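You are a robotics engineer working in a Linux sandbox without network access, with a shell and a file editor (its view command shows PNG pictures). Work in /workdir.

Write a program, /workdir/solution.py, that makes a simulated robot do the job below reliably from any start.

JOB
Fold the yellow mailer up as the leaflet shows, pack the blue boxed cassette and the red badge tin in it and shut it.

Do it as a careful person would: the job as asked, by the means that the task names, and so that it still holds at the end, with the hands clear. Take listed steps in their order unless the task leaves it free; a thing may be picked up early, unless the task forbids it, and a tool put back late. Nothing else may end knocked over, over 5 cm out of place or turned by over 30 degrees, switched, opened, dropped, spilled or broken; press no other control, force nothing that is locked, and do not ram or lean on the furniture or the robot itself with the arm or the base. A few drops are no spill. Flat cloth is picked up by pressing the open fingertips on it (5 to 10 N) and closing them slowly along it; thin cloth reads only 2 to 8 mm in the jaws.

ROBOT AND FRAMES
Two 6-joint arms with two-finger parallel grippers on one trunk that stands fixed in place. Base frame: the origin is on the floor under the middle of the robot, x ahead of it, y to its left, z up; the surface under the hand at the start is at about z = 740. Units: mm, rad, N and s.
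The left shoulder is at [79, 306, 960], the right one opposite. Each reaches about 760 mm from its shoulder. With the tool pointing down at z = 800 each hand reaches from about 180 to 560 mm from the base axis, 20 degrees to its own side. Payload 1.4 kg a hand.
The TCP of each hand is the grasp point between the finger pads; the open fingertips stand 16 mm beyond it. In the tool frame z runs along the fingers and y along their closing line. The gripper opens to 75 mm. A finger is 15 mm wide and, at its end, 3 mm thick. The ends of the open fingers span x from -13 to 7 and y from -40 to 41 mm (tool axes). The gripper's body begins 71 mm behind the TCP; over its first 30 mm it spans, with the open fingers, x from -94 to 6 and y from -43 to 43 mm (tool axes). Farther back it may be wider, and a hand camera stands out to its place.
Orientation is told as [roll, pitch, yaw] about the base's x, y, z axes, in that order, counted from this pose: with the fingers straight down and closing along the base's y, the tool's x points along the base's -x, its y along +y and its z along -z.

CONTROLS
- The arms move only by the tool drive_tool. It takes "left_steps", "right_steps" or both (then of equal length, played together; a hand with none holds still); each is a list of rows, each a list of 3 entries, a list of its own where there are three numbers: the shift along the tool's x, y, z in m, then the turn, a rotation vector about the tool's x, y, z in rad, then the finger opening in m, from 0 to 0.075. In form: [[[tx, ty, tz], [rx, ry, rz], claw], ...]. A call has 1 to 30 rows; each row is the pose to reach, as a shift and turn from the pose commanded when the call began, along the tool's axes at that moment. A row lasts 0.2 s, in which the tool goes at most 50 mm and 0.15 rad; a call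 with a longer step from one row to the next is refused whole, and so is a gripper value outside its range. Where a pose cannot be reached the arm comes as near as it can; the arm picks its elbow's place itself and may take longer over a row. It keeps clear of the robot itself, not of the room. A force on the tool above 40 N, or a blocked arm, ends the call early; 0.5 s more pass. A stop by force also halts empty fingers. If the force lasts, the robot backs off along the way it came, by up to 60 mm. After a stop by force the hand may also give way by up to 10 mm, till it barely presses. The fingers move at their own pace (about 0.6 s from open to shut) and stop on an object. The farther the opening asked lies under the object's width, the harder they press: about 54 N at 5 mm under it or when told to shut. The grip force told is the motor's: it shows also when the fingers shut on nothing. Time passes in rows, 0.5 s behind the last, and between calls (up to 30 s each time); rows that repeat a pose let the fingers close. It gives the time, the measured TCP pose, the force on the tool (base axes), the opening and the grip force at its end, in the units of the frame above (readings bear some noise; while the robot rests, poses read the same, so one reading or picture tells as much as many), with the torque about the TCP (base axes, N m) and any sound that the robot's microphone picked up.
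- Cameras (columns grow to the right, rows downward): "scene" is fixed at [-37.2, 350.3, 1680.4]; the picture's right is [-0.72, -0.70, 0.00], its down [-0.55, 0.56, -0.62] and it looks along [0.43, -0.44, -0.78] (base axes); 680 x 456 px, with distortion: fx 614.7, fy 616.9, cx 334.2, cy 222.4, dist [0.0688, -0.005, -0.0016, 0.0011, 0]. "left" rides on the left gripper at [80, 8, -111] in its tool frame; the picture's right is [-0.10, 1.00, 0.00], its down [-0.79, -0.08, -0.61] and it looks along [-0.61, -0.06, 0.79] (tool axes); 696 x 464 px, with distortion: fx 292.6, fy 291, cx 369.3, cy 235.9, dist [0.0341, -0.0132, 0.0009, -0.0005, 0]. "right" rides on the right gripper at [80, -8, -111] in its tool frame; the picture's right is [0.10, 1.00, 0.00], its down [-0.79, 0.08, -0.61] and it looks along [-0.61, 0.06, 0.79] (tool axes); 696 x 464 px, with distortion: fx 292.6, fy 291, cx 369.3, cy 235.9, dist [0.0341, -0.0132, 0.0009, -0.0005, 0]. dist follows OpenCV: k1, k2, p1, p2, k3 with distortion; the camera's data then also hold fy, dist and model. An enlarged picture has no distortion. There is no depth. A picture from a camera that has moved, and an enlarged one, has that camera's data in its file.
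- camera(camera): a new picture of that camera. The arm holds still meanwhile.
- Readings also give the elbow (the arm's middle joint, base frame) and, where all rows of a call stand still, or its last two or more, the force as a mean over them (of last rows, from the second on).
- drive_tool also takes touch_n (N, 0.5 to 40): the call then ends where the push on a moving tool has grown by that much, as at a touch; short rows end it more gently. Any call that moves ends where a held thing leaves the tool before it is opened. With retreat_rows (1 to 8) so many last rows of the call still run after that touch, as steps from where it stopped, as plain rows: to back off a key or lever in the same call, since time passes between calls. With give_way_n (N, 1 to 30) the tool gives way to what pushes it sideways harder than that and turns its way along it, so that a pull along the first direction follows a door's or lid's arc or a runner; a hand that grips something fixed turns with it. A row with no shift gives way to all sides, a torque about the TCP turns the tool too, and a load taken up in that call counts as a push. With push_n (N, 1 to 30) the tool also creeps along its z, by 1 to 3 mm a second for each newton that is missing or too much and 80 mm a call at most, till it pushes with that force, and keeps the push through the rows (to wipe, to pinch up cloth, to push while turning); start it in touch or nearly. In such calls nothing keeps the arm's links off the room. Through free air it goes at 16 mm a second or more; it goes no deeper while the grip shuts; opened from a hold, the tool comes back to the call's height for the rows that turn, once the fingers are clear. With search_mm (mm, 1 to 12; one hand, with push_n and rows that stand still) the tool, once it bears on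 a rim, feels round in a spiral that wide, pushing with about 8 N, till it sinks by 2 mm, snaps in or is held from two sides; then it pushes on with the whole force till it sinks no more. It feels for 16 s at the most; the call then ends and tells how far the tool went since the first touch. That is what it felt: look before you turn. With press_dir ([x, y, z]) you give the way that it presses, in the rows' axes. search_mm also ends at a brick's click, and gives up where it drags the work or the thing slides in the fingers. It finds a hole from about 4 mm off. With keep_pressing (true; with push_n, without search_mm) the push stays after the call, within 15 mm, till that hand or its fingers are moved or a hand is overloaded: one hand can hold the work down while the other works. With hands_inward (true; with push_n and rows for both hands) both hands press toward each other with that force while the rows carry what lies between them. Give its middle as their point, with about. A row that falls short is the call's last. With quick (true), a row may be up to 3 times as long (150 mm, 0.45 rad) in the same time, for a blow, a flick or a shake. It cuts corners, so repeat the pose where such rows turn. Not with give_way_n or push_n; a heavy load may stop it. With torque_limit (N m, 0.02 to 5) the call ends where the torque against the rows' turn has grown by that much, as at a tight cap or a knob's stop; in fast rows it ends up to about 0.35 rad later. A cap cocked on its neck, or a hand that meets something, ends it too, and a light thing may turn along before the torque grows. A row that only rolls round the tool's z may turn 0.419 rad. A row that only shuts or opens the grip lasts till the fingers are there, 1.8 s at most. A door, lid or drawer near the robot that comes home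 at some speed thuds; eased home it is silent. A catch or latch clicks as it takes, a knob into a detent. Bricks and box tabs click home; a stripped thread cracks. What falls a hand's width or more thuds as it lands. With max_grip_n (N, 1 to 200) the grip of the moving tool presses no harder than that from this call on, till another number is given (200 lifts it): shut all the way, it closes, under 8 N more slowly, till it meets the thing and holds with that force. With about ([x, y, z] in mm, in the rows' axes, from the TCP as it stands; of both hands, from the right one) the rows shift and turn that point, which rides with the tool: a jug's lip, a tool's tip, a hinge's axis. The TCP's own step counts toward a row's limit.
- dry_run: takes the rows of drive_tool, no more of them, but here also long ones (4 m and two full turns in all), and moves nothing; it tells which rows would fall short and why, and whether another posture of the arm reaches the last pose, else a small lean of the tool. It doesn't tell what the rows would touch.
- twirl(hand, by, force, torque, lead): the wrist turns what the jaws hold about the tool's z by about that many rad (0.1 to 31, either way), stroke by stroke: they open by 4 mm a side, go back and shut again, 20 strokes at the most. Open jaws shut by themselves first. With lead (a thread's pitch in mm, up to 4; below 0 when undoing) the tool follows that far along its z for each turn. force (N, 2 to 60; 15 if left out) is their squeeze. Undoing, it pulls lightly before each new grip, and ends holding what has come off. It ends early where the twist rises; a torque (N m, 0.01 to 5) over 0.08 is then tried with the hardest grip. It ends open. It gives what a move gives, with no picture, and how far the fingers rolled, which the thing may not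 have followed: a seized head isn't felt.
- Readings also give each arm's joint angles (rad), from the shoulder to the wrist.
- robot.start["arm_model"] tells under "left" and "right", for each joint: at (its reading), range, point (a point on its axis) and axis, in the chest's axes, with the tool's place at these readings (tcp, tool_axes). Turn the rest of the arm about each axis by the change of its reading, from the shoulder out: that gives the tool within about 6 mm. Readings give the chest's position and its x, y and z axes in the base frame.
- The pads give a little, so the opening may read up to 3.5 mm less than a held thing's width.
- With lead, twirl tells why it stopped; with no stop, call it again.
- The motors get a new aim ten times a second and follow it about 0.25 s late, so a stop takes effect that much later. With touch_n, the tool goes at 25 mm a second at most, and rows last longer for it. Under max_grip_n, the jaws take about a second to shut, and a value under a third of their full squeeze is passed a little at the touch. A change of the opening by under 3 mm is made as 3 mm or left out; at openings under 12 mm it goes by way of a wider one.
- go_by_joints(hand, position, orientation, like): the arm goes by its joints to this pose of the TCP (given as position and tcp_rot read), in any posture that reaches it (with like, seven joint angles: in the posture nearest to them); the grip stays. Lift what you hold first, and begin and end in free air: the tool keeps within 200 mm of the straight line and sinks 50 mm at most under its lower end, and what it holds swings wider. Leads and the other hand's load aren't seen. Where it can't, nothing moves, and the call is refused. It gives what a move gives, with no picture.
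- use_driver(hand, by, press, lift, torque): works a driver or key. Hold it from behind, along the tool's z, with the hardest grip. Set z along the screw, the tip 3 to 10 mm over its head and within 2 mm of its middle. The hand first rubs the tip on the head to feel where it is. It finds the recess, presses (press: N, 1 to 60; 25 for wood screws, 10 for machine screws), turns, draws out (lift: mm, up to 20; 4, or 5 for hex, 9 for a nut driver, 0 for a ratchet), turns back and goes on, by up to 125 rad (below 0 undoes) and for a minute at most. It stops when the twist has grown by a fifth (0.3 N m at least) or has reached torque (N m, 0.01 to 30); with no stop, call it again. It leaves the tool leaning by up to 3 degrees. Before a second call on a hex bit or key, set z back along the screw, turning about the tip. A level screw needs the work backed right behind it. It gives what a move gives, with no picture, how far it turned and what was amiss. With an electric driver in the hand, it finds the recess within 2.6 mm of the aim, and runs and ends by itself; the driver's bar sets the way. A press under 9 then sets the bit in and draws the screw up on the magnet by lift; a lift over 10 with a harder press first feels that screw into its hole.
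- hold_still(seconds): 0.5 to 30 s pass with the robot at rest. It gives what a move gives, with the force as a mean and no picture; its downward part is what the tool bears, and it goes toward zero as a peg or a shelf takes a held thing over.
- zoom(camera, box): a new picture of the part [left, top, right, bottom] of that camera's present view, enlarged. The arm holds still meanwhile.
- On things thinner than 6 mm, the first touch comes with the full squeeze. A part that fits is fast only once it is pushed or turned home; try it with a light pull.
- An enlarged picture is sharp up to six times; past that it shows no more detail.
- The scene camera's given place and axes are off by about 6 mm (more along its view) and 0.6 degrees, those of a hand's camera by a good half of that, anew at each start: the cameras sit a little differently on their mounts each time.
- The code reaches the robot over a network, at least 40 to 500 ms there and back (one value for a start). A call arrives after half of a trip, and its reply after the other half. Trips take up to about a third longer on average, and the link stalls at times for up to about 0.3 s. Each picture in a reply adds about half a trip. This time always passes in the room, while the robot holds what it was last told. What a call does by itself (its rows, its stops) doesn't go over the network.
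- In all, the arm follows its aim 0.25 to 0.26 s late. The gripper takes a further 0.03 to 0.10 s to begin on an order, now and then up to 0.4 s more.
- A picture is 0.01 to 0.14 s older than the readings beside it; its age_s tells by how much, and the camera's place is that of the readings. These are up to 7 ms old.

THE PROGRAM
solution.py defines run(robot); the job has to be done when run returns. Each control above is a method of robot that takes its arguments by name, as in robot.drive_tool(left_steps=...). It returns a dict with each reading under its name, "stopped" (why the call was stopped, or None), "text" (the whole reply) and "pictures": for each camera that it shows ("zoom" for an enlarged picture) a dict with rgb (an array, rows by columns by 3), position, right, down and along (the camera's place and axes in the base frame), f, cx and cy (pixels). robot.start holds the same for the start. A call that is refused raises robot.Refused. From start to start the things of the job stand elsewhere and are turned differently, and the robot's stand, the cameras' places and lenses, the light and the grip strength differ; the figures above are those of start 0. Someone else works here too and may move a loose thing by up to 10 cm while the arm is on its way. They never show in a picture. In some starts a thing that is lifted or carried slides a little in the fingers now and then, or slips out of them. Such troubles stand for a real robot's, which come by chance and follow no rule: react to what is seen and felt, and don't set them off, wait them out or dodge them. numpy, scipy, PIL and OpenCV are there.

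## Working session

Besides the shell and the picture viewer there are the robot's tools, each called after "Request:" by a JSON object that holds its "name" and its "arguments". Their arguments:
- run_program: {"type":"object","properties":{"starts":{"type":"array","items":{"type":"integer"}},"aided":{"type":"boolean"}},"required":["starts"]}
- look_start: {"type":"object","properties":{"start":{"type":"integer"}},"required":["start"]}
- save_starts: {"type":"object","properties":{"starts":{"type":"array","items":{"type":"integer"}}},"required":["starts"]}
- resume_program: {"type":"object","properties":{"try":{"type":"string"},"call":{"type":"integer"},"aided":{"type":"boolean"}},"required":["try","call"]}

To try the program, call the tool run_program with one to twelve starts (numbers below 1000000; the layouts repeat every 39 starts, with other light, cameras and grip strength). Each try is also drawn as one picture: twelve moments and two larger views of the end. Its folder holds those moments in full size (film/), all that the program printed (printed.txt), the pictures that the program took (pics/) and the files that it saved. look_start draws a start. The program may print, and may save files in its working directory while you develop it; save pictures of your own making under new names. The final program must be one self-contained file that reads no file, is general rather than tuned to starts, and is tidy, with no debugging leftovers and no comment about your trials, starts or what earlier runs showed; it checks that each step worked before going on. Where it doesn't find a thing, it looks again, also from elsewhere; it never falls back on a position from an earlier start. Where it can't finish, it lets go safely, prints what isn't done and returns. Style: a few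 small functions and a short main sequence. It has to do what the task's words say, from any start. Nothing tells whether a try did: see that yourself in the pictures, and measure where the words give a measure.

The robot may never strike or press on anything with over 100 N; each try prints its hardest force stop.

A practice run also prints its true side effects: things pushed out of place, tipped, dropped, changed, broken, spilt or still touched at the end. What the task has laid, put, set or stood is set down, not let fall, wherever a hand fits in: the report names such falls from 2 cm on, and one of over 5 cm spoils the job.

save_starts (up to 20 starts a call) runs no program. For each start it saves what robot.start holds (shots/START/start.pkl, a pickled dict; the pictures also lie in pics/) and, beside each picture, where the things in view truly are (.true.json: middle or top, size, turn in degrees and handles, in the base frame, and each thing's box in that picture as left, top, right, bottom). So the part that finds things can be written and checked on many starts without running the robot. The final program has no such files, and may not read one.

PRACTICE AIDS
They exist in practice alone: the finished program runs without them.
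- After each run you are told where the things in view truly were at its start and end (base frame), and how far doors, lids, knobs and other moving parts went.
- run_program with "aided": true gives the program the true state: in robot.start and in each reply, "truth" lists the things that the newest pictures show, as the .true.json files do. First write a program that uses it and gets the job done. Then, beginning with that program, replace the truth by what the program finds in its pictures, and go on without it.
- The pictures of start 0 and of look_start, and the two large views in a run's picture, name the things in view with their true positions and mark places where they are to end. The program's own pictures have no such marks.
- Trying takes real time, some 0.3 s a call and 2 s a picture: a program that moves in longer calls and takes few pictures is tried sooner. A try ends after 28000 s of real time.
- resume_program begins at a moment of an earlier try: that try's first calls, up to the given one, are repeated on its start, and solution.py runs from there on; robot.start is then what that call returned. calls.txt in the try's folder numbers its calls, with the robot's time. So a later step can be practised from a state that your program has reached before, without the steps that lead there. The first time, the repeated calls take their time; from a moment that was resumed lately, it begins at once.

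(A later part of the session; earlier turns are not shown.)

```bash
cd /workdir; ls; ls dev; wc -l dev/*.py
```

```text
build.sh
dev
montage.py
pics
runs
shots
solution.py
start0
a_geom.py
b_vision.py
base0.py
c_rig.py
d_fold.py
dbg.py
e_pack.py
flat.py
kin.py
mock.py
off.py
rect.py
x1.py
x2.py
x3.py
x4.py
x5.py
x_common.py
  210 dev/a_geom.py
  292 dev/b_vision.py
   20 dev/base0.py
  149 dev/c_rig.py
  357 dev/d_fold.py
  168 dev/dbg.py
   16 dev/e_pack.py
   64 dev/flat.py
   28 dev/kin.py
   69 dev/mock.py
   38 dev/off.py
    7 dev/rect.py
   39 dev/x1.py
   48 dev/x2.py
   18 dev/x3.py
   18 dev/x4.py
   21 dev/x5.py
   28 dev/x_common.py
 1590 total
```

```bash
cd /workdir; cat dev/a_geom.py; cat dev/c_rig.py
```

```text
from itertools import product

import cv2
import numpy as np
from scipy.ndimage import map_coordinates
from scipy.spatial.transform import Rotation

X, Y, Z = np.eye(3)
TABLE = 740.0
HALF_CARD = 1.4


class Failed(Exception):
    """A step could not be done."""


# ---------------------------------------------------------------- frames (4 x 4; mm, degrees)

def unit(v):
    return np.asarray(v, float) / np.linalg.norm(v)


def frame(rot=None, pos=(0, 0, 0)):
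    t = np.eye(4)
    t[:3, :3] = np.eye(3) if rot is None else rot
    t[:3, 3] = pos
    return t


def shift(x=0, y=0, z=0):
    return frame(pos=(x, y, z))


def turn(axis, angle, about=(0, 0, 0)):
    rot = cv2.Rodrigues(np.asarray(axis, float) * np.radians(angle))[0]
    return frame(rot, about - rot @ about)


def twist(v):
    """The small move given by a shift (mm) and a rotation vector (degrees)."""
    return frame(cv2.Rodrigues(np.radians(v[3:]))[0], v[:3])


def inv(t):
    return frame(t[:3, :3].T, -t[:3, :3].T @ t[:3, 3])


def carry(t, points):
    return np.asarray(points, float) @ t[:3, :3].T + t[:3, 3]


def rotvec(t):
    return Rotation.from_matrix(t[:3, :3]).as_rotvec(degrees=True)


def apart(a, b):
    """Distance and angle between two frames."""
    return np.linalg.norm(a[:3, 3] - b[:3, 3]), np.linalg.norm(rotvec(inv(a) @ b))


def between(a, b, part):
    d = inv(a) @ b
    return a @ twist(np.r_[d[:3, 3], rotvec(d)] * part)


# ---------------------------------------------------------------- the mailer's die cut

def mirrored(half):
    return half + [(-x, y) for x, y in half[::-1] if x]


def die_cut():
    """Panel name -> parent, point on its crease, the crease's axis, outline in the flat blank.

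    The blank's x runs along the box to its right, y toward the lid. Outlines run anticlockwise.
    """
    notch = [(11, -115.5), (10, -111), (7.7, -107.6), (4.4, -105.3), (0, -104.4)][::-1]
    panels = {
        'base': (None, (0, 0), X, mirrored([(83.2, -54), (83.2, 54)])),
        'front': ('base', (0, -54), -X, mirrored(notch + [(80, -115.5), (80, -54)])),
        'back': ('base', (0, 54), X, mirrored([(80, 54), (80, 114.8)])),
        'lid': ('back', (0, 114.8), X, mirrored([(72, 114.8), (72, 219.5)])),
        'tuck': ('lid', (0, 219.5), X, mirrored([(68, 219.5), (68, 250), (66.5, 260.2), (62, 268),
                                                 (56.4, 272), (50, 274.5), (42, 275.2)]))}
    ear = [(80, 58), (126.3, 58), (130, 62), (130, 97.8), (105, 112), (80, 113.3)]
    wing = [(72, 117.5), (81, 119), (88.6, 122), (98, 128.2), (109.2, 139.6), (121.5, 156.8),
            (124.6, 162.3), (124.5, 195), (72, 213.4)]
    sides = {'front ear': ('front', 80, [(x, -y) for x, y in ear[::-1]]),
             'back ear': ('back', 80, ear),
             'wing': ('lid', 72, wing),
             'outer': ('base', 83.2, [(83.2, -55.6), (144.4, -55.6), (144.4, 55.6), (83.2, 55.6)]),
             'top': ('outer', 144.4, [(144.4, -52), (151, -52), (151, 52), (144.4, 52)]),
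             'inner': ('top', 151, [(151, -51.8), (210.5, -48.6), (210.5, 48.6), (151, 51.8)])}
    for s in (1, -1):
        for name, (parent, x, outline) in sides.items():
            panels[name, s] = ((parent, s) if parent in sides else parent, (s * x, 0), -s * Y,
                               [(s * u, v) for u, v in outline[::s]])
    return {name: (parent, np.array([*point, 0.0]), axis, np.array(outline, float))
            for name, (parent, point, axis, outline) in panels.items()}


PANELS = die_cut()
NAMES = list(PANELS)
SLOTS = [np.array([(x - 2.7, y - 11.6), (x - 2.7, y + 11.6), (x + 2.7, y + 11.6), (x + 2.7, y - 11.6)])
         for x in (-77, 77) for y in (-28.5, 28.5)]


def panel_map():
    """Which panel lies where in the flat blank: 2 cells a millimetre, -1 for none."""
    cells = np.full((1200, 1200), -1, np.int16)
    for k, (*_, outline) in enumerate(PANELS.values()):
        cv2.fillPoly(cells, [np.round(outline * 2 + 600).astype(np.int32)], k)
    return cells


PANEL_MAP = panel_map()


def panel_at(points):
    cell = np.clip(np.nan_to_num(points[..., :2]) * 2 + 600.5, 0, 1199).astype(int)
    return PANEL_MAP[cell[..., 1], cell[..., 0]]


CARD_POINTS = np.array([(x, y, 0.0) for x in range(-203, 210, 14) for y in range(-108, 275, 14)])
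CARD_POINTS = CARD_POINTS[panel_at(CARD_POINTS) >= 0]


def edge_samples():
    """Points along the panels' edges, their outward normals, their panels, and the panels beyond."""
    found = []
    outlines = [(k, p[3]) for k, p in enumerate(PANELS.values())] + [(0, slot) for slot in SLOTS]
    for k, outline in outlines:
        for a, b in zip(outline, np.roll(outline, -1, 0)):
            count = int(np.linalg.norm(b - a) / 5 + 0.3)
            normal = unit([b[1] - a[1], a[0] - b[0], 0])
            found += [(np.r_[a + (b - a) * (i + 0.5) / count, 0], normal, k) for i in range(count)]
    points, normals, owner = map(np.array, zip(*found))
    beyond = panel_at(points + normals)
    return points, normals, owner, np.where(beyond == owner, -1, beyond)


EDGE_POINTS, EDGE_NORMALS, EDGE_OWNER, EDGE_BEYOND = edge_samples()


def folded(base, angles):
    """Each panel's frame, which takes points of the flat blank to where they are now."""
    frames = {'base': base}
    for name, angle in zip(NAMES[1:], angles):
        parent, point, axis, _ = PANELS[name]
        frames[name] = frames[parent] @ turn(axis, angle, point)
    return frames


# ---------------------------------------------------------------- arms

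TOOL_DOWN = np.diag([-1.0, 1.0, -1.0])
JOINTS = [0, 1, 3, 4, 5, 6]
TIP = 15.5


def read_pose(reply, hand):
    rot = Rotation.from_euler('xyz', reply[hand + '_tcp_rot']).as_matrix() @ TOOL_DOWN
    return frame(rot, reply[hand + '_position'])


def hand_hulls(gap):
    """Convex pieces of a hand in its tool frame: two fingers, the body, the wrist, the camera."""
    def block(xs, ys, zs):
        return np.array([(x, y, z) for x in xs for y in ys for z in zs], float)
    finger = np.array([(7, 0, 16), (7, 3, 16), (-4, 0, 16), (-4, 3, 16), (7, 0, -71), (7, 25, -71),
                       (7, 25, -58), (-78, 0, -58), (-78, 25, -58), (-95, 0, -71), (-95, 25, -71)], float)
    return [(finger + (0, gap / 2, 0)) * (1, s, 1) for s in (1, -1)] + [
        block((-95, 7), (-45, 45), (-101, -61)), block((-76, -12), (-32, 32), (-260, -101)),
        block((62, 102), (-24, 24), (-135, -95)), block((-12, 70), (-12, 12), (-135, -112))]


class Chain:
    """One arm's kinematics; angles in degrees."""

    def __init__(self, model, chest):
        self.zero = np.degrees(model['at'])[JOINTS]
        self.limits = np.degrees(model['range'])[JOINTS].T
        self.points = np.array(model['point'])[JOINTS] + chest
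        self.axes = np.array([unit(model['axis'][j]) for j in JOINTS])
        rot = Rotation.from_matrix(np.transpose(model['tool_axes'])).as_matrix()
        self.tool = frame(rot, np.add(model['tcp'], chest))

    def links(self, q):
        frames = [np.eye(4)]
        for axis, angle, point in zip(self.axes, q - self.zero, self.points):
            frames.append(frames[-1] @ turn(axis, angle, point))
        return frames[1:]

    def pose(self, q):
        return self.links(q)[-1] @ self.tool

    def solve(self, goal, q):
        """Joint angles that reach a pose, sought from q on, and by how much they miss it."""
        for _ in range(40):
            links = self.links(q)
            now = links[-1] @ self.tool
            error = np.r_[(goal[:3, 3] - now[:3, 3]) / 4, rotvec(goal @ inv(now))]
            if abs(error).max() < 0.005:
                break
            axes = np.array([t[:3, :3] @ a for t, a in zip(links, self.axes)])
            arms = now[:3, 3] - np.array([carry(t, p) for t, p in zip(links, self.points)])
            jac = np.hstack([np.radians(np.cross(axes, arms)) / 4, axes]).T
            step = np.linalg.solve(jac.T @ jac + 1e-3 * np.eye(6), jac.T @ error)
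            q = np.clip(q + step * min(1, 25 / abs(step).max()), *self.limits)
        return q, abs(error).max()


# ---------------------------------------------------------------- moving and looking

HANDS = ('left', 'right')
SIDE = {'left': 1, 'right': -1}
OTHER = {'left': 'right', 'right': 'left'}


def pose_at(spot, hand, point, lean=0, pitch=0, yaw=0, finger=0):
    """The tool pose with the fingertips at a point (ahead, to the hand's own side, up) from spot.

    The hand leans to its own side, pitches toward its camera and yaws inward. With finger, the point
    is not between the tips but so far toward the outer one.
    """
    s = SIDE[hand]
    return (spot @ shift(point[0], s * point[1], point[2]) @ turn(Z, -s * yaw) @ turn(X, -s * lean)
            @ turn(Y, -pitch) @ frame(TOOL_DOWN) @ shift(-1.5, -s * finger, -TIP))


class Rig:
    """The robot, driven in true poses."""

    def __init__(self, robot):
        self.robot, self.world = robot, World(robot.start)
        self.note(robot.start)
        self.command = dict(self.joints)
        self.opening = {h: 75.0 for h in HANDS}
        self.carrying = False

    def note(self, reply):
        self.reply = reply
        self.gaps = {h: reply[h + '_finger_gap'] for h in HANDS}
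        self.joints = {h: chain.solve(read_pose(reply, h), np.degrees(reply[h + '_joint angles'])[JOINTS])[0]
                       for h, chain in self.world.chains.items()}

    def pose(self, hand):
        return self.world.tool(hand, self.joints[hand])

    def tip(self, hand):
        return carry(self.pose(hand), (1.5, 0, TIP))

    def aim(self, hand):
        return self.world.tool(hand, self.command[hand])

    def readings_for(self, hand, pose, near):
        """The joint readings at which the tool truly has this pose."""
        offsets = self.world.x[self.world.OFFSETS[hand]]
        q, miss = self.world.chains[hand].solve(pose, near + offsets)
        if miss > 1:
            raise Failed(f'the {hand} hand cannot reach {np.round(pose[:3, 3])}')
        return q - offsets

    def play(self, tracks, **options):
        """Plays rows of (joint readings, opening) for one hand or both. Tells why it stopped, if it did."""
        first = 0
        while first < len(next(iter(tracks.values()))):
            steps = {}
            for hand, track in tracks.items():
                chain, part = self.world.chains[hand], track[first:first + 30]
                moves = [inv(chain.pose(self.command[hand])) @ chain.pose(q) for q, _ in part]
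                steps[hand + '_steps'] = [[(t[:3, 3] / 1000).tolist(), np.radians(rotvec(t)).tolist(), gap / 1000]
                                          for t, (_, gap) in zip(moves, part)]
                self.command[hand], self.opening[hand] = part[-1]
            self.note(self.robot.drive_tool(**steps, **options))
            stopped = self.reply['stopped']
            short = [h for h in tracks if f'{h} hand out of reach' in self.reply['text']]
            self.command.update({h: self.joints[h] for h in (tracks if stopped else short)})
            if stopped and 'held thing' in stopped and not self.carrying:
                first += 1 + np.argmin([sum(abs(t[k][0] - self.joints[h]).sum() for h, t in tracks.items())
                                        for k in range(first, first + len(part))])
            elif stopped or short:
                return stopped or 'out of reach'
            else:
                first += 30
        return None

    def move(self, speed=25, rest=0, left=None, right=None, **options):
        """Straight moves through waypoints, each a pose or (pose, opening); speed is in mm a row."""
        routes = {h: r if isinstance(r, list) else [r] for h, r in zip(HANDS, (left, right)) if r is not None}
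        now = {h: (self.aim(h), self.opening[h]) for h in routes}
        tracks = {h: [] for h in routes}
        for k in range(max(map(len, routes.values()))):
            goals = {h: r[min(k, len(r) - 1)] for h, r in routes.items()}
            goals = {h: g if isinstance(g, tuple) else (g, now[h][1]) for h, g in goals.items()}
            spans = np.array([apart(now[h][0], goals[h][0]) for h in routes])
            count = int(np.ceil(max(spans[:, 0].max() / speed, spans[:, 1].max() / min(7, 0.6 * speed), 0.01)))
            for h, track in tracks.items():
                (a, gap_a), (b, gap_b) = now[h], goals[h]
                for part in np.arange(1, count + 1) / count:
                    q = self.readings_for(h, between(a, b, part), track[-1][0] if track else self.command[h])
                    track.append((q, gap_a + (gap_b - gap_a) * part))
            now = goals
        return self.play({h: t + t[-1:] * rest for h, t in tracks.items()}, **options)

    def swing(self, left=None, right=None):
        """Goes through free air, joint by joint, to a pose or (pose, opening)."""
        goals = {h: g if isinstance(g, tuple) else (g, self.opening[h])
                 for h, g in zip(HANDS, (left, right)) if g is not None}
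        ends = {h: self.readings_for(h, g[0], self.world.chains[h].zero) for h, g in goals.items()}
        count = 2
        for h, end in ends.items():
            poses = [self.world.chains[h].pose(q) for q in np.linspace(self.command[h], end, 11)]
            count = max(count, int(np.ceil(10 * (np.array([apart(*p) for p in zip(poses, poses[1:])]) / (42, 7.5)).max())))
        self.play({h: [(q, goals[h][1]) for q in np.linspace(self.command[h], end, count + 1)[1:]]
                   for h, end in ends.items()}, **({} if self.carrying else {'max_grip_n': 200}))
        for h in ends:
            distance, angle = apart(self.pose(h), self.aim(h))
            if distance > 12 or angle > 5:
                self.command[h] = self.joints[h]

    def settle(self, hand, pose, within=2, gain=0.5):
        """Creeps on till the tool is at the pose. In free air it overshoots; against a load the gain may be 1."""
        for _ in range(3):
            error = pose[:3, 3] - self.pose(hand)[:3, 3]
            if np.linalg.norm(error) < within:
                break
            self.move(rest=1, **{hand: shift(*np.clip(gain * error, -12, 12)) @ self.aim(hand)})

    def press(self, hand, force, route=None, rest=7, **options):
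        """Presses straight down, on the spot or along a route."""
        self.move(rest=rest, push_n=force, press_dir=(-self.aim(hand)[2, :3]).tolist(),
                  **{hand: self.aim(hand) if route is None else route}, **options)

    def rebase(self, hand):
        """Pressing shifts the commanded pose by an unknown amount; this sets it anew, in free air."""
        pose = self.world.chains[hand].pose(self.joints[hand])
        self.command[hand] = self.joints[hand]
        angles = Rotation.from_matrix(pose[:3, :3] @ TOOL_DOWN).as_euler('xyz')
        self.note(self.robot.go_by_joints(hand=hand, position=pose[:3, 3].tolist(), orientation=angles.tolist()))

    def spot(self):
        """The mailer's frame, turned by quarter turns so that its x points away from the robot."""
        return self.world.box() @ turn(Z, -90 * np.round(self.world.x[2] / 90))

    def view(self, camera):
        """A new picture; the scene camera's is enlarged about the mailer."""
        if camera == 'scene':
            whole = View(camera, self.robot.start['pictures'][camera], self.joints, self.gaps)
            corners = [carry(t, np.c_[PANELS[n][3], 0 * PANELS[n][3][:, 0]]) for n, t in self.world.panels().items()]
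            pixels = whole.project(self.world.camera(whole), np.concatenate(corners))
            box = np.r_[np.maximum(pixels.min(0) - 25, 0), np.minimum(pixels.max(0) + 25, whole.size)]
            picture = self.robot.zoom(camera=camera, box=box.astype(int).tolist())['pictures']['zoom']
        else:
            picture = self.robot.camera(camera=camera)['pictures'][camera]
        return View(camera, picture, self.joints, self.gaps)

    def look(self, *cameras):
        return self.world.locate([self.view(c) for c in cameras])
```

```bash
cd /workdir; cat dev/d_fold.py; cat dev/e_pack.py; cat dev/x4.py; cat dev/x_common.py
```

```text
# ---------------------------------------------------------------- basic handling

REACH_OF_TIP = 4.5
PIVOT = (0, 45, 0)
DRAG = 30  # how far a fingertip that slides on the table trails its aim


def polar(radius, angle):
    return radius * np.array([np.cos(np.radians(angle)), np.sin(np.radians(angle))])


def behind(radius, angle):
    """Where a fingertip is, seen along a crease, that holds a panel at this angle."""
    return polar(radius, angle) + polar(REACH_OF_TIP, angle - 90)


def stand_back(rig, *hands, out=180, height=160):
    """Takes hands to where they are out of the way and see the mailer."""
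    spot = shift(*rig.world.box()[:3, 3])
    rig.swing(**{h: (pose_at(spot, h, (-40, out, height), lean=30, pitch=height / 4 - 35), 75) for h in hands})


def survey(rig, *cameras, moved=(5, 5, 2), **_):
    rig.world.doubt(np.arange(3), moved)
    return rig.look(*cameras)


def raised(hand, pose, height):
    """A pose above another. The higher it is, the more it leans toward the shoulder: the wrist needs that."""
    tip = carry(pose, (0, 0, TIP))
    axis = np.cross(Z, (60, 300 * SIDE[hand], 0) - tip)
    return shift(z=height) @ turn(unit(axis), height * np.interp(np.linalg.norm(axis), (250, 350), (0, 0.14)), tip) @ pose


def come_down(rig, hand, pose, opening, height=90):
    """Brings a hand from above to just over a pose."""
    rig.swing(**{hand: (raised(hand, pose, height), opening)})
    rig.move(speed=30, rest=2, **{hand: shift(z=8) @ pose})
    rig.settle(hand, shift(z=8) @ pose)


def bear_down(rig, hand, force, **options):
    """Presses the fingertips on flat card, which also tells their true height."""
    rig.press(hand, force, **options)
    rig.world.touched(hand, rig.joints[hand], rig.gaps[hand], TABLE + 2 * HALF_CARD - force / 20)


def hold_down(rig, hand, pose, opening, force=22, height=90):
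    come_down(rig, hand, pose, opening, height)
    bear_down(rig, hand, force, keep_pressing=True)


def let_up(rig, *hands, height=100):
    rig.move(speed=35, rest=1, **{h: raised(h, rig.aim(h), height) for h in hands})
    for hand in hands:
        rig.rebase(hand)


def follow(rig, move, *hands):
    """Takes note of a move of the mailer and looks where it has got to."""
    box = move @ rig.world.box()
    rig.world.doubt(np.arange(3), (12, 12, 6), (*box[:2, 3], rotvec(box)[2]))
    stand_back(rig, *hands)
    survey(rig, *hands)


def touching(hand, point):
    """The pose with the fingertips at a point, as upright as the reach allows."""
    return pose_at(shift(*point), hand, (0, 0, 0), lean=np.interp(-SIDE[hand] * point[1], (-100, 180), (0, 34)),
                   pitch=np.interp(point[0], (380, 600), (0, 32)))


def plan_turn(box, pivot, by):
    """Where on the blank's rim the right fingertip turns it farthest about the pivot, and by how much."""
    rim = (EDGE_BEYOND < 0) & (EDGE_OWNER > 0)
    points = carry(box, EDGE_POINTS[rim] + 4 * EDGE_NORMALS[rim]) - HALF_CARD * Z
    radii = np.linalg.norm(points - pivot, axis=1)
    outward = (points - pivot) / radii[:, None]
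    ways = np.sign(by) * np.cross(Z, outward)
    squareness = -np.sum(ways * (EDGE_NORMALS[rim] @ box[:3, :3].T), 1)

    def on_card(ahead, out):
        return panel_at(carry(inv(box), points + ahead * ways + out * outward)) >= 0
    usable = (radii > 110) & (squareness > 0.45)
    for out in (-8, 0, 8):
        usable &= ~on_card(-12, out) & np.any([on_card(ahead, out) for ahead in (8, 16, 24, 32)], 0)
    angles = np.linspace(0, by, 19)
    x, y, _ = np.array([carry(turn(Z, a, pivot), points) for a in angles]).T
    within = (x > max(310, pivot[0] - 90)) & (y < pivot[1] - 55) & (np.hypot(x - 60, y + 300) < 560)
    steps = within.cumprod(1).sum(1) * usable
    best = np.argmax((steps - 1) * (radii + 300 * squareness))
    if steps[best] < 2:
        raise Failed('no edge of the blank can be pushed')
    return points[best], radii[best], angles[steps[best] - 1]


def turn_blank(rig, by):
    """Turns the flat blank about the left fingertips by pushing on its rim with the right ones."""
    pivot = rig.tip('left')
    point, radius, by = plan_turn(rig.world.box(), pivot, by)

    def tip(angle, lead):
        return touching('right', carry(turn(Z, angle + np.sign(by) * np.degrees(lead / radius), pivot), point) + 8 * Z)
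    come_down(rig, 'right', shift(z=-8) @ tip(0, -12), 0, 70)
    rig.press('right', 4)
    rig.world.touched('right', rig.joints['right'], 0, TABLE - 0.3)
    rig.press('right', 4, [tip(a, DRAG) for a in np.linspace(0, by, 7)], rest=1, speed=15)
    print('lag', tip(by, 0)[:3, 3] - rig.pose('right')[:3, 3], point, radius, by)
    rig.press('right', 4, tip(by, -20), rest=0, speed=15)
    let_up(rig, 'right', height=70)
    return turn(Z, by, pivot)


def drag_blank(rig, by):
    """Drags the flat blank along under the left fingertips, and then eases their sideways pull."""
    start = rig.tip('left')
    aim = carry(rig.aim('left'), (1.5, 0, TIP))
    for _ in range(3):
        left_to_go = (start + by + 5 * unit(by) - rig.tip('left')) * (1, 1, 0)
        if np.linalg.norm(left_to_go) > 6:
            aim = np.maximum(aim + left_to_go, (300, -300, 0))
            rig.press('left', 10, touching('left', aim), rest=1)
    rig.press('left', 7, touching('left', np.r_[rig.tip('left')[:2], aim[2]]), rest=2, keep_pressing=True)
    return shift(*by)


def slide_blank(rig, goal):
    """Brings the flat blank to a place: the left hand drags it and is the pivot about which the right turns it."""
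    stand_back(rig, 'right')
    hold_down(rig, 'left', touching('left', carry(rig.world.box(), PIVOT)), 0, 7)
    for _ in range(9):
        now = rig.world.box()
        off, by = carry(goal, PIVOT) - carry(now, PIVOT), rotvec(goal @ inv(now))[2]
        if np.linalg.norm(off) > 18:
            follow(rig, drag_blank(rig, off), 'right')
        elif abs(by) > 5:
            follow(rig, turn_blank(rig, by), 'right')
        else:
            return let_up(rig, 'left')
    raise Failed('the blank does not follow the fingers')


def turn_box(rig, goal):
    """Takes the mailer by its upright front wall to a new place."""
    now, tilt = rig.world.box(), 90 - rig.world.angle('front')
    out, height = polar(42, 90 - tilt)
    grip = pose_at(now @ turn(Z, 180), 'right', (-35, -54 - out, height), lean=-tilt)
    stand_back(rig, 'left', out=350)
    come_down(rig, 'right', grip, 40, 200)
    rig.move(rest=6, max_grip_n=30, right=(grip, 0))
    by, middle = rotvec(goal @ inv(now))[2], now[:3, 3]
    moves = [shift(*(goal[:3, 3] - middle) * part + 2 * Z) @ turn(Z, by * part, middle) for part in np.linspace(0, 1, 7)]
    rig.move(speed=15, rest=1, right=[m @ grip for m in moves] + [goal @ inv(now) @ grip])
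    rig.move(rest=3, right=(rig.aim('right'), 40))
    rig.move(right=raised('right', rig.aim('right'), 100))
    rig.world.doubt(2 + NAMES.index('front'), 2)
    follow(rig, goal @ inv(now), *HANDS)


def pinch_up(rig, name, ahead, roll=50):
    """Gives a flat flap a first bend: one fingertip presses inside its crease, the other lifts its edge."""
    hand, world = 'right', rig.world
    _, crease, axis, outline = PANELS[name]
    outward = np.cross(Z, axis)
    width = (outline @ outward[:2]).max() - crease @ outward

    def pinch(angle, opening):
        spot = rig.spot()
        inside = carry(inv(spot) @ world.box(), crease - 8 * outward)[1] * SIDE[hand]
        return pose_at(spot, hand, (ahead, inside, HALF_CARD), lean=-np.sign(inside) * angle,
                       finger=-np.sign(inside) * opening / 2)
    rig.swing(**{hand: (raised(hand, pinch(-2.4, 75), 60), 75)})
    survey(rig, hand, moved=(2, 2, 0.5))
    come_down(rig, hand, pinch(-2.4, 75), 75, 25)
    lag = rig.aim(hand) @ inv(pinch(-2.4, 75))
    rig.press(hand, 20, rest=8)
    rig.move(rest=8, max_grip_n=14, **{hand: (lag @ pinch(-2.4, width + 8), width - 12)})
    rig.press(hand, 20, [lag @ pinch(a, width + 8) for a in (-1.8, -1.2, -0.6, 0, 0.5, 1, 2, 3, 5, 8)], rest=0)
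    for angles in np.array_split(np.linspace(12, roll, 9), 2):
        rig.press(hand, 20, [lag @ pinch(a, width + 6) for a in angles], rest=0)
    watch(rig, 'pinched', hand)
    rig.move(rest=3, **{hand: (shift(z=10) @ lag @ pinch(roll, 75), 75)})
    rig.move(**{hand: [shift(z=45) @ lag @ pinch(roll / 2, 75), raised(hand, lag @ pinch(0, 75), 80)]})
    rig.rebase(hand)
    world.expect(name, max(20, world.angle(name)), 10)
    survey(rig, hand)


def lift_flap(rig, name, ahead):
    for _ in range(4):
        pinch_up(rig, name, ahead)
        if rig.world.angle(name) > 14:
            return
    raise Failed(f'the {name} flap does not come up')


# ---------------------------------------------------------------- front and back walls

def bend_wall(rig, name, hand, angle):
    """Pushes the front or the back wall over to an angle while the other hand holds the base down."""
    world, holder = rig.world, OTHER[hand]
    beside, lean, height = (22, 38, 90) if name == 'back' else (20, 0, 240)
    stand_back(rig, *HANDS, height=max(height, 160))
    hold_down(rig, holder, pose_at(rig.spot(), holder, (-30, beside, 0), lean=lean), 0, 18, height)
    survey(rig, hand, moved=(8, 8, 2))
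    spot, now = rig.spot(), world.angle(name)

    def tip(place, lean=48):
        return pose_at(spot, hand, (-30, 54 + place[0], place[1]), lean=lean)
    if now > 45:
        route = [behind(50, now - 25)]
    elif name == 'back':
        route = [(235, 10), (207, 10), (199, 50), (180, 94), (125, 142), (88, 137), (50, 130), (31, 96), behind(50, 74)]
    else:
        route = [(72, 11), (50, 11), behind(48, 40)]
    rig.swing(**{hand: (raised(hand, tip(np.add(route[0], (20, 0))), 60), 0)})
    rig.move(**{hand: tip(route[0])})
    rig.settle(hand, tip(route[0]))
    route += [behind(50, a) for a in np.linspace(80, angle, 6)]
    rig.move(speed=14, rest=1, **{hand: [tip(p) for p in route[1:]]})
    rig.settle(hand, tip(route[-1]), gain=1)
    watch(rig, 'bent', hand)
    rig.move(speed=14, **{hand: [tip(behind(50, a)) for a in np.linspace(angle, 65, 6)[1:]] + [tip((70, 70))]})
    world.expect(name, 0.63 * angle - 15, 8)
    if name == 'back':
        world.expect('lid', -5, 12)
        world.doubt(2 + NAMES.index('tuck'), 8)
    let_up(rig, holder, height=height)
    stand_back(rig, *HANDS, height=max(height, 160))
    survey(rig, *HANDS)


def set_crease(rig, name, bend, angle, wanted):
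    """Bends a crease further and further till it stays within the wanted angles by itself."""
    for _ in range(4):
        bend(angle)
        rest = rig.world.angle(name)
        if rest > wanted[0]:
            return
        if rest > 45:
            angle = min(angle + (np.mean(wanted) - rest) / 0.7, 175)
    raise Failed(f'the {name} does not stay up')


# ---------------------------------------------------------------- ears and side walls

EAR = [3, 22, 50, 70, 135]
MAILER_SIDE = {'left': -1, 'right': 1}


def hold_base(rig, hand, beside=25):
    hold_down(rig, hand, pose_at(rig.spot(), hand, (0, beside, 0), pitch=25, yaw=90), 50)


def release_base(rig, hand):
    let_up(rig, hand, height=110)
    rig.move(speed=40, **{hand: shift(y=130 * SIDE[hand]) @ rig.aim(hand)})
    stand_back(rig, hand)


def bend_ear(rig, hand, wall, angle):
    """Turns an ear in to an angle with the closed fingers."""
    spot, end = rig.spot(), 1 if wall == 'back' else -1
    name = (wall + ' ear', MAILER_SIDE[hand])

    def tip(radius, turned, height=20):
        out, inward = behind(radius, turned)
        swung = np.interp(turned, EAR[3:], (0, 1)) * (end > 0)
        return pose_at(spot, hand, (end * (56 - inward), 80 + out, height), lean=47 - EAR[0] * swung,
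                       pitch=EAR[1] * (end > 0) * (1 - swung), yaw=-EAR[2] * swung)
    first = rig.world.angle(name) - 35
    rig.swing(**{hand: (shift(y=SIDE[hand] * 70) @ tip(45, first, 70), 0)})
    rig.move(**{hand: tip(45, first)})
    rig.move(speed=12, rest=1, **{hand: [tip(38, a) for a in np.linspace(first + 20, angle, 9)]})
    rig.settle(hand, tip(38, angle), gain=1)
    watch(rig, 'bent', hand)
    rig.move(speed=14, **{hand: [tip(38, a) for a in np.linspace(angle, 50, 6)[1:]] + [shift(y=SIDE[hand] * 60) @ tip(45, 50, 80)]})
    rig.world.expect(name, 0.63 * angle - 15, 12)
    rig.world.doubt(2 + NAMES.index(wall), 3)
    stand_back(rig, hand)
    survey(rig, hand, moved=(3, 3, 2))


def roll_side(rig, hand):
    """Lifts a side strip and rolls it over the ears: the inner finger folds, the outer one backs the wall."""
    spot, side = rig.spot(), MAILER_SIDE[hand]

    def fingers(outer, inner, radius, lean, backing):
        top = np.array([83.2, 0]) + polar(61.2, outer) + polar(6.6, outer + inner / 2)
        tip = top + polar(radius, outer + inner) + polar(np.interp(inner + outer, (150, 210), (4.5, 2)), outer + inner - 90)
        normal = polar(1, outer - 90)
        opening = backing * np.clip((2 - (tip - (83.2, 0)) @ normal) / (polar(1, -lean) @ normal), 0, 75)
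        pitch = np.interp(outer, (25, 55), (8, 25))
        return pose_at(spot, hand, (-5, *tip), lean=lean, pitch=pitch, finger=-opening / 2), opening

    def scoop(out, height):
        return pose_at(spot, hand, (-5, out, height), lean=45, pitch=8)
    rig.swing(**{hand: (raised(hand, scoop(222, 9), 80), 0)})
    rig.move(**{hand: scoop(222, 9)})
    rig.settle(hand, scoop(222, 9))
    rig.move(speed=10, **{hand: [scoop(197, 9), fingers(12, 30, 46, 45, 0), fingers(25, 45, 45, 45, 0),
                                 fingers(45, 70, 43, 45, 0)]})
    watch(rig, 'lifted', hand)
    rig.move(speed=8, rest=1, **{hand: [fingers(50, 90, 43, 48, 1), fingers(60, 100, 43, 42, 1),
                                        fingers(75, 100, 43, 30, 1), fingers(90, 100, 43, 20, 1)]})
    watch(rig, 'up', hand)
    rig.move(speed=6, rest=1, max_grip_n=20, **{hand: [fingers(90, a, 43, lean, 1) for a, lean in ((120, 18), (140, 14), (160, 7), (172, 1))]})
    watch(rig, 'over', hand)
    pose = fingers(90, 180, 43, 0, 1)[0]
    rig.move(rest=8, **{hand: (pose, 0)})
    watch(rig, 'squeezed', hand)
    rig.move(rest=3, **{hand: (pose, 30)})
    rig.move(**{hand: shift(-30, 0, 80) @ pose})
    for name in ('outer', 'top', 'inner', 'front ear', 'back ear'):
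        rig.world.expect((name, side), 90, 3)
    for name in ('front', 'back'):
        rig.world.expect(name, 89, 2)
    stand_back(rig, hand)
    survey(rig, hand, moved=(3, 3, 2))


def lying(x, y, yaw):
    return shift(x, y, TABLE + HALF_CARD) @ turn(Z, yaw)


def prepare(rig, ahead, limit):
    middle = min(-110, limit - 375)
    slide_blank(rig, lying(ahead - 45, middle, -90))
    stand_back(rig, 'left', out=400)
    for side in (1, -1):
        lift_flap(rig, ('inner', side), 0)
    slide_blank(rig, lying(ahead, middle + 45, 180))
    stand_back(rig, 'left', out=300)
    lift_flap(rig, 'front', -35)
    lift_flap(rig, 'tuck', -10)


def raise_walls(rig):
    for name, hand in (('back', 'right'), ('front', 'left')):
        set_crease(rig, name, lambda angle: bend_wall(rig, name, hand, angle), 156, (81, 89))


def fold_ears(rig):
    for hand in ('right', 'left'):
        hold_base(rig, OTHER[hand])
        for wall in ('front', 'back'):
            set_crease(rig, (wall + ' ear', MAILER_SIDE[hand]), lambda angle: bend_ear(rig, hand, wall, angle), 155, (60, 90))
        release_base(rig, OTHER[hand])


def roll_sides(rig):
    for hand in ('right', 'left'):
        hold_base(rig, OTHER[hand])
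        roll_side(rig, hand)
        release_base(rig, OTHER[hand])


# ---------------------------------------------------------------- tin and cassette

def park_tin(rig, tin, beyond):
    """Moves the tin to the right where it takes up room that the folding needs."""
    if tin[1] < beyond + 10:
        return
    start, end = (pose_at(shift(x, y, TABLE), 'right', (0, 0, 4)) for x, y in (tin[:2], (tin[0], beyond)))
    come_down(rig, 'right', shift(z=25) @ start, 75, 40)
    lag = rig.aim('right') @ inv(shift(z=33) @ start)
    rig.move(speed=12, rest=1, right=lag @ start)
    rig.move(rest=7, max_grip_n=20, right=(lag @ start, 40))
    rig.move(speed=15, rest=1, right=[shift(z=10) @ lag @ start, shift(z=10) @ lag @ end, lag @ end])
    rig.move(rest=3, right=(lag @ end, 75))
    rig.move(right=shift(z=80) @ end)


def run(robot):
    rig = begin(robot); W = rig.world
    try:
        calibrate_aided(rig)
        tin, stand = TRUTH['red badge tin']['centre'], TRUTH['blue boxed cassette']['centre']
        ahead = max(375, min(W.x[0], tin[0]) - 25)
        middle, last = min(-110, stand[1] - 375), min(-55, stand[1] - 405)
        stand_back(rig, *HANDS)
        rig.swing(right=pose_at(shift(*tin), 'right', (0, 0, 100))); rig.robot.camera(camera='right')
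        park_tin(rig, TRUTH['red badge tin']['centre'], min(middle - 300, last - 280))
        prepare(rig, ahead, stand[1])
        raise_walls(rig)
        turn_box(rig, lying(ahead, last, -90))
    except Failed as e:
        print('FAILED', e)
    rig.robot.hold_still(seconds=0.5)


def calibrate_aided(rig):
    W = rig.world
    m = TRUTH['yellow mailer']; W.x[:3] = *m['centre'][:2], m['yaw']
    c = np.r_[W.x[:2], TABLE]
    for lean, yaw, out, up in ((0, 10, 130, 130), (25, 70, 140, 90), (-5, 0, 130, 60)):
        goals = {h: shift(*c + (-20, s * out, up)) @ turn(X, -s * lean) @ turn(Z, -s * yaw) @ frame(TOOL_DOWN) for h, s in SIDE.items()}
        rig.swing(**goals)
        vs = [rig.view(h) for h in HANDS]
        print([W.fit_fingertips(v) for v in vs], np.sum(list(W.fit(vs).values()), 0), W.x[:3])
    print(W.x[19:31], W.x[31:43])


def press(rig, hand, pose, depth=8):
    rig.move(**{hand: shift(z=12) @ pose})
    rig.settle(hand, shift(z=12) @ pose)
    rig.move(speed=6, rest=1, **{hand: shift(z=-12 - depth) @ rig.aim(hand)})


def lean_dir(x=0, y=0):
    return unit((np.tan(np.radians(x)), np.tan(np.radians(y)), -1))


def st(rig, hand, tag):
    B = inv(rig.world.box()); g = rig.gaps[hand] / 2
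    print(f'[{rig.robot.n}]', tag, 'tips', carry(B @ rig.pose(hand), [(1.5, -g, TIP), (1.5, g, TIP)]).ravel(), 'aim-pose', carry(B @ rig.aim(hand), (0, 0, TIP)) - carry(B @ rig.pose(hand), (0, 0, TIP)),
          'rot', rotvec(B @ rig.aim(hand) @ inv(B @ rig.pose(hand))), 'F', B[:3, :3] @ rig.reply[hand + '_ft_force'], 'gap', rig.gaps[hand], rig.reply[hand + '_grasp_force'])
```

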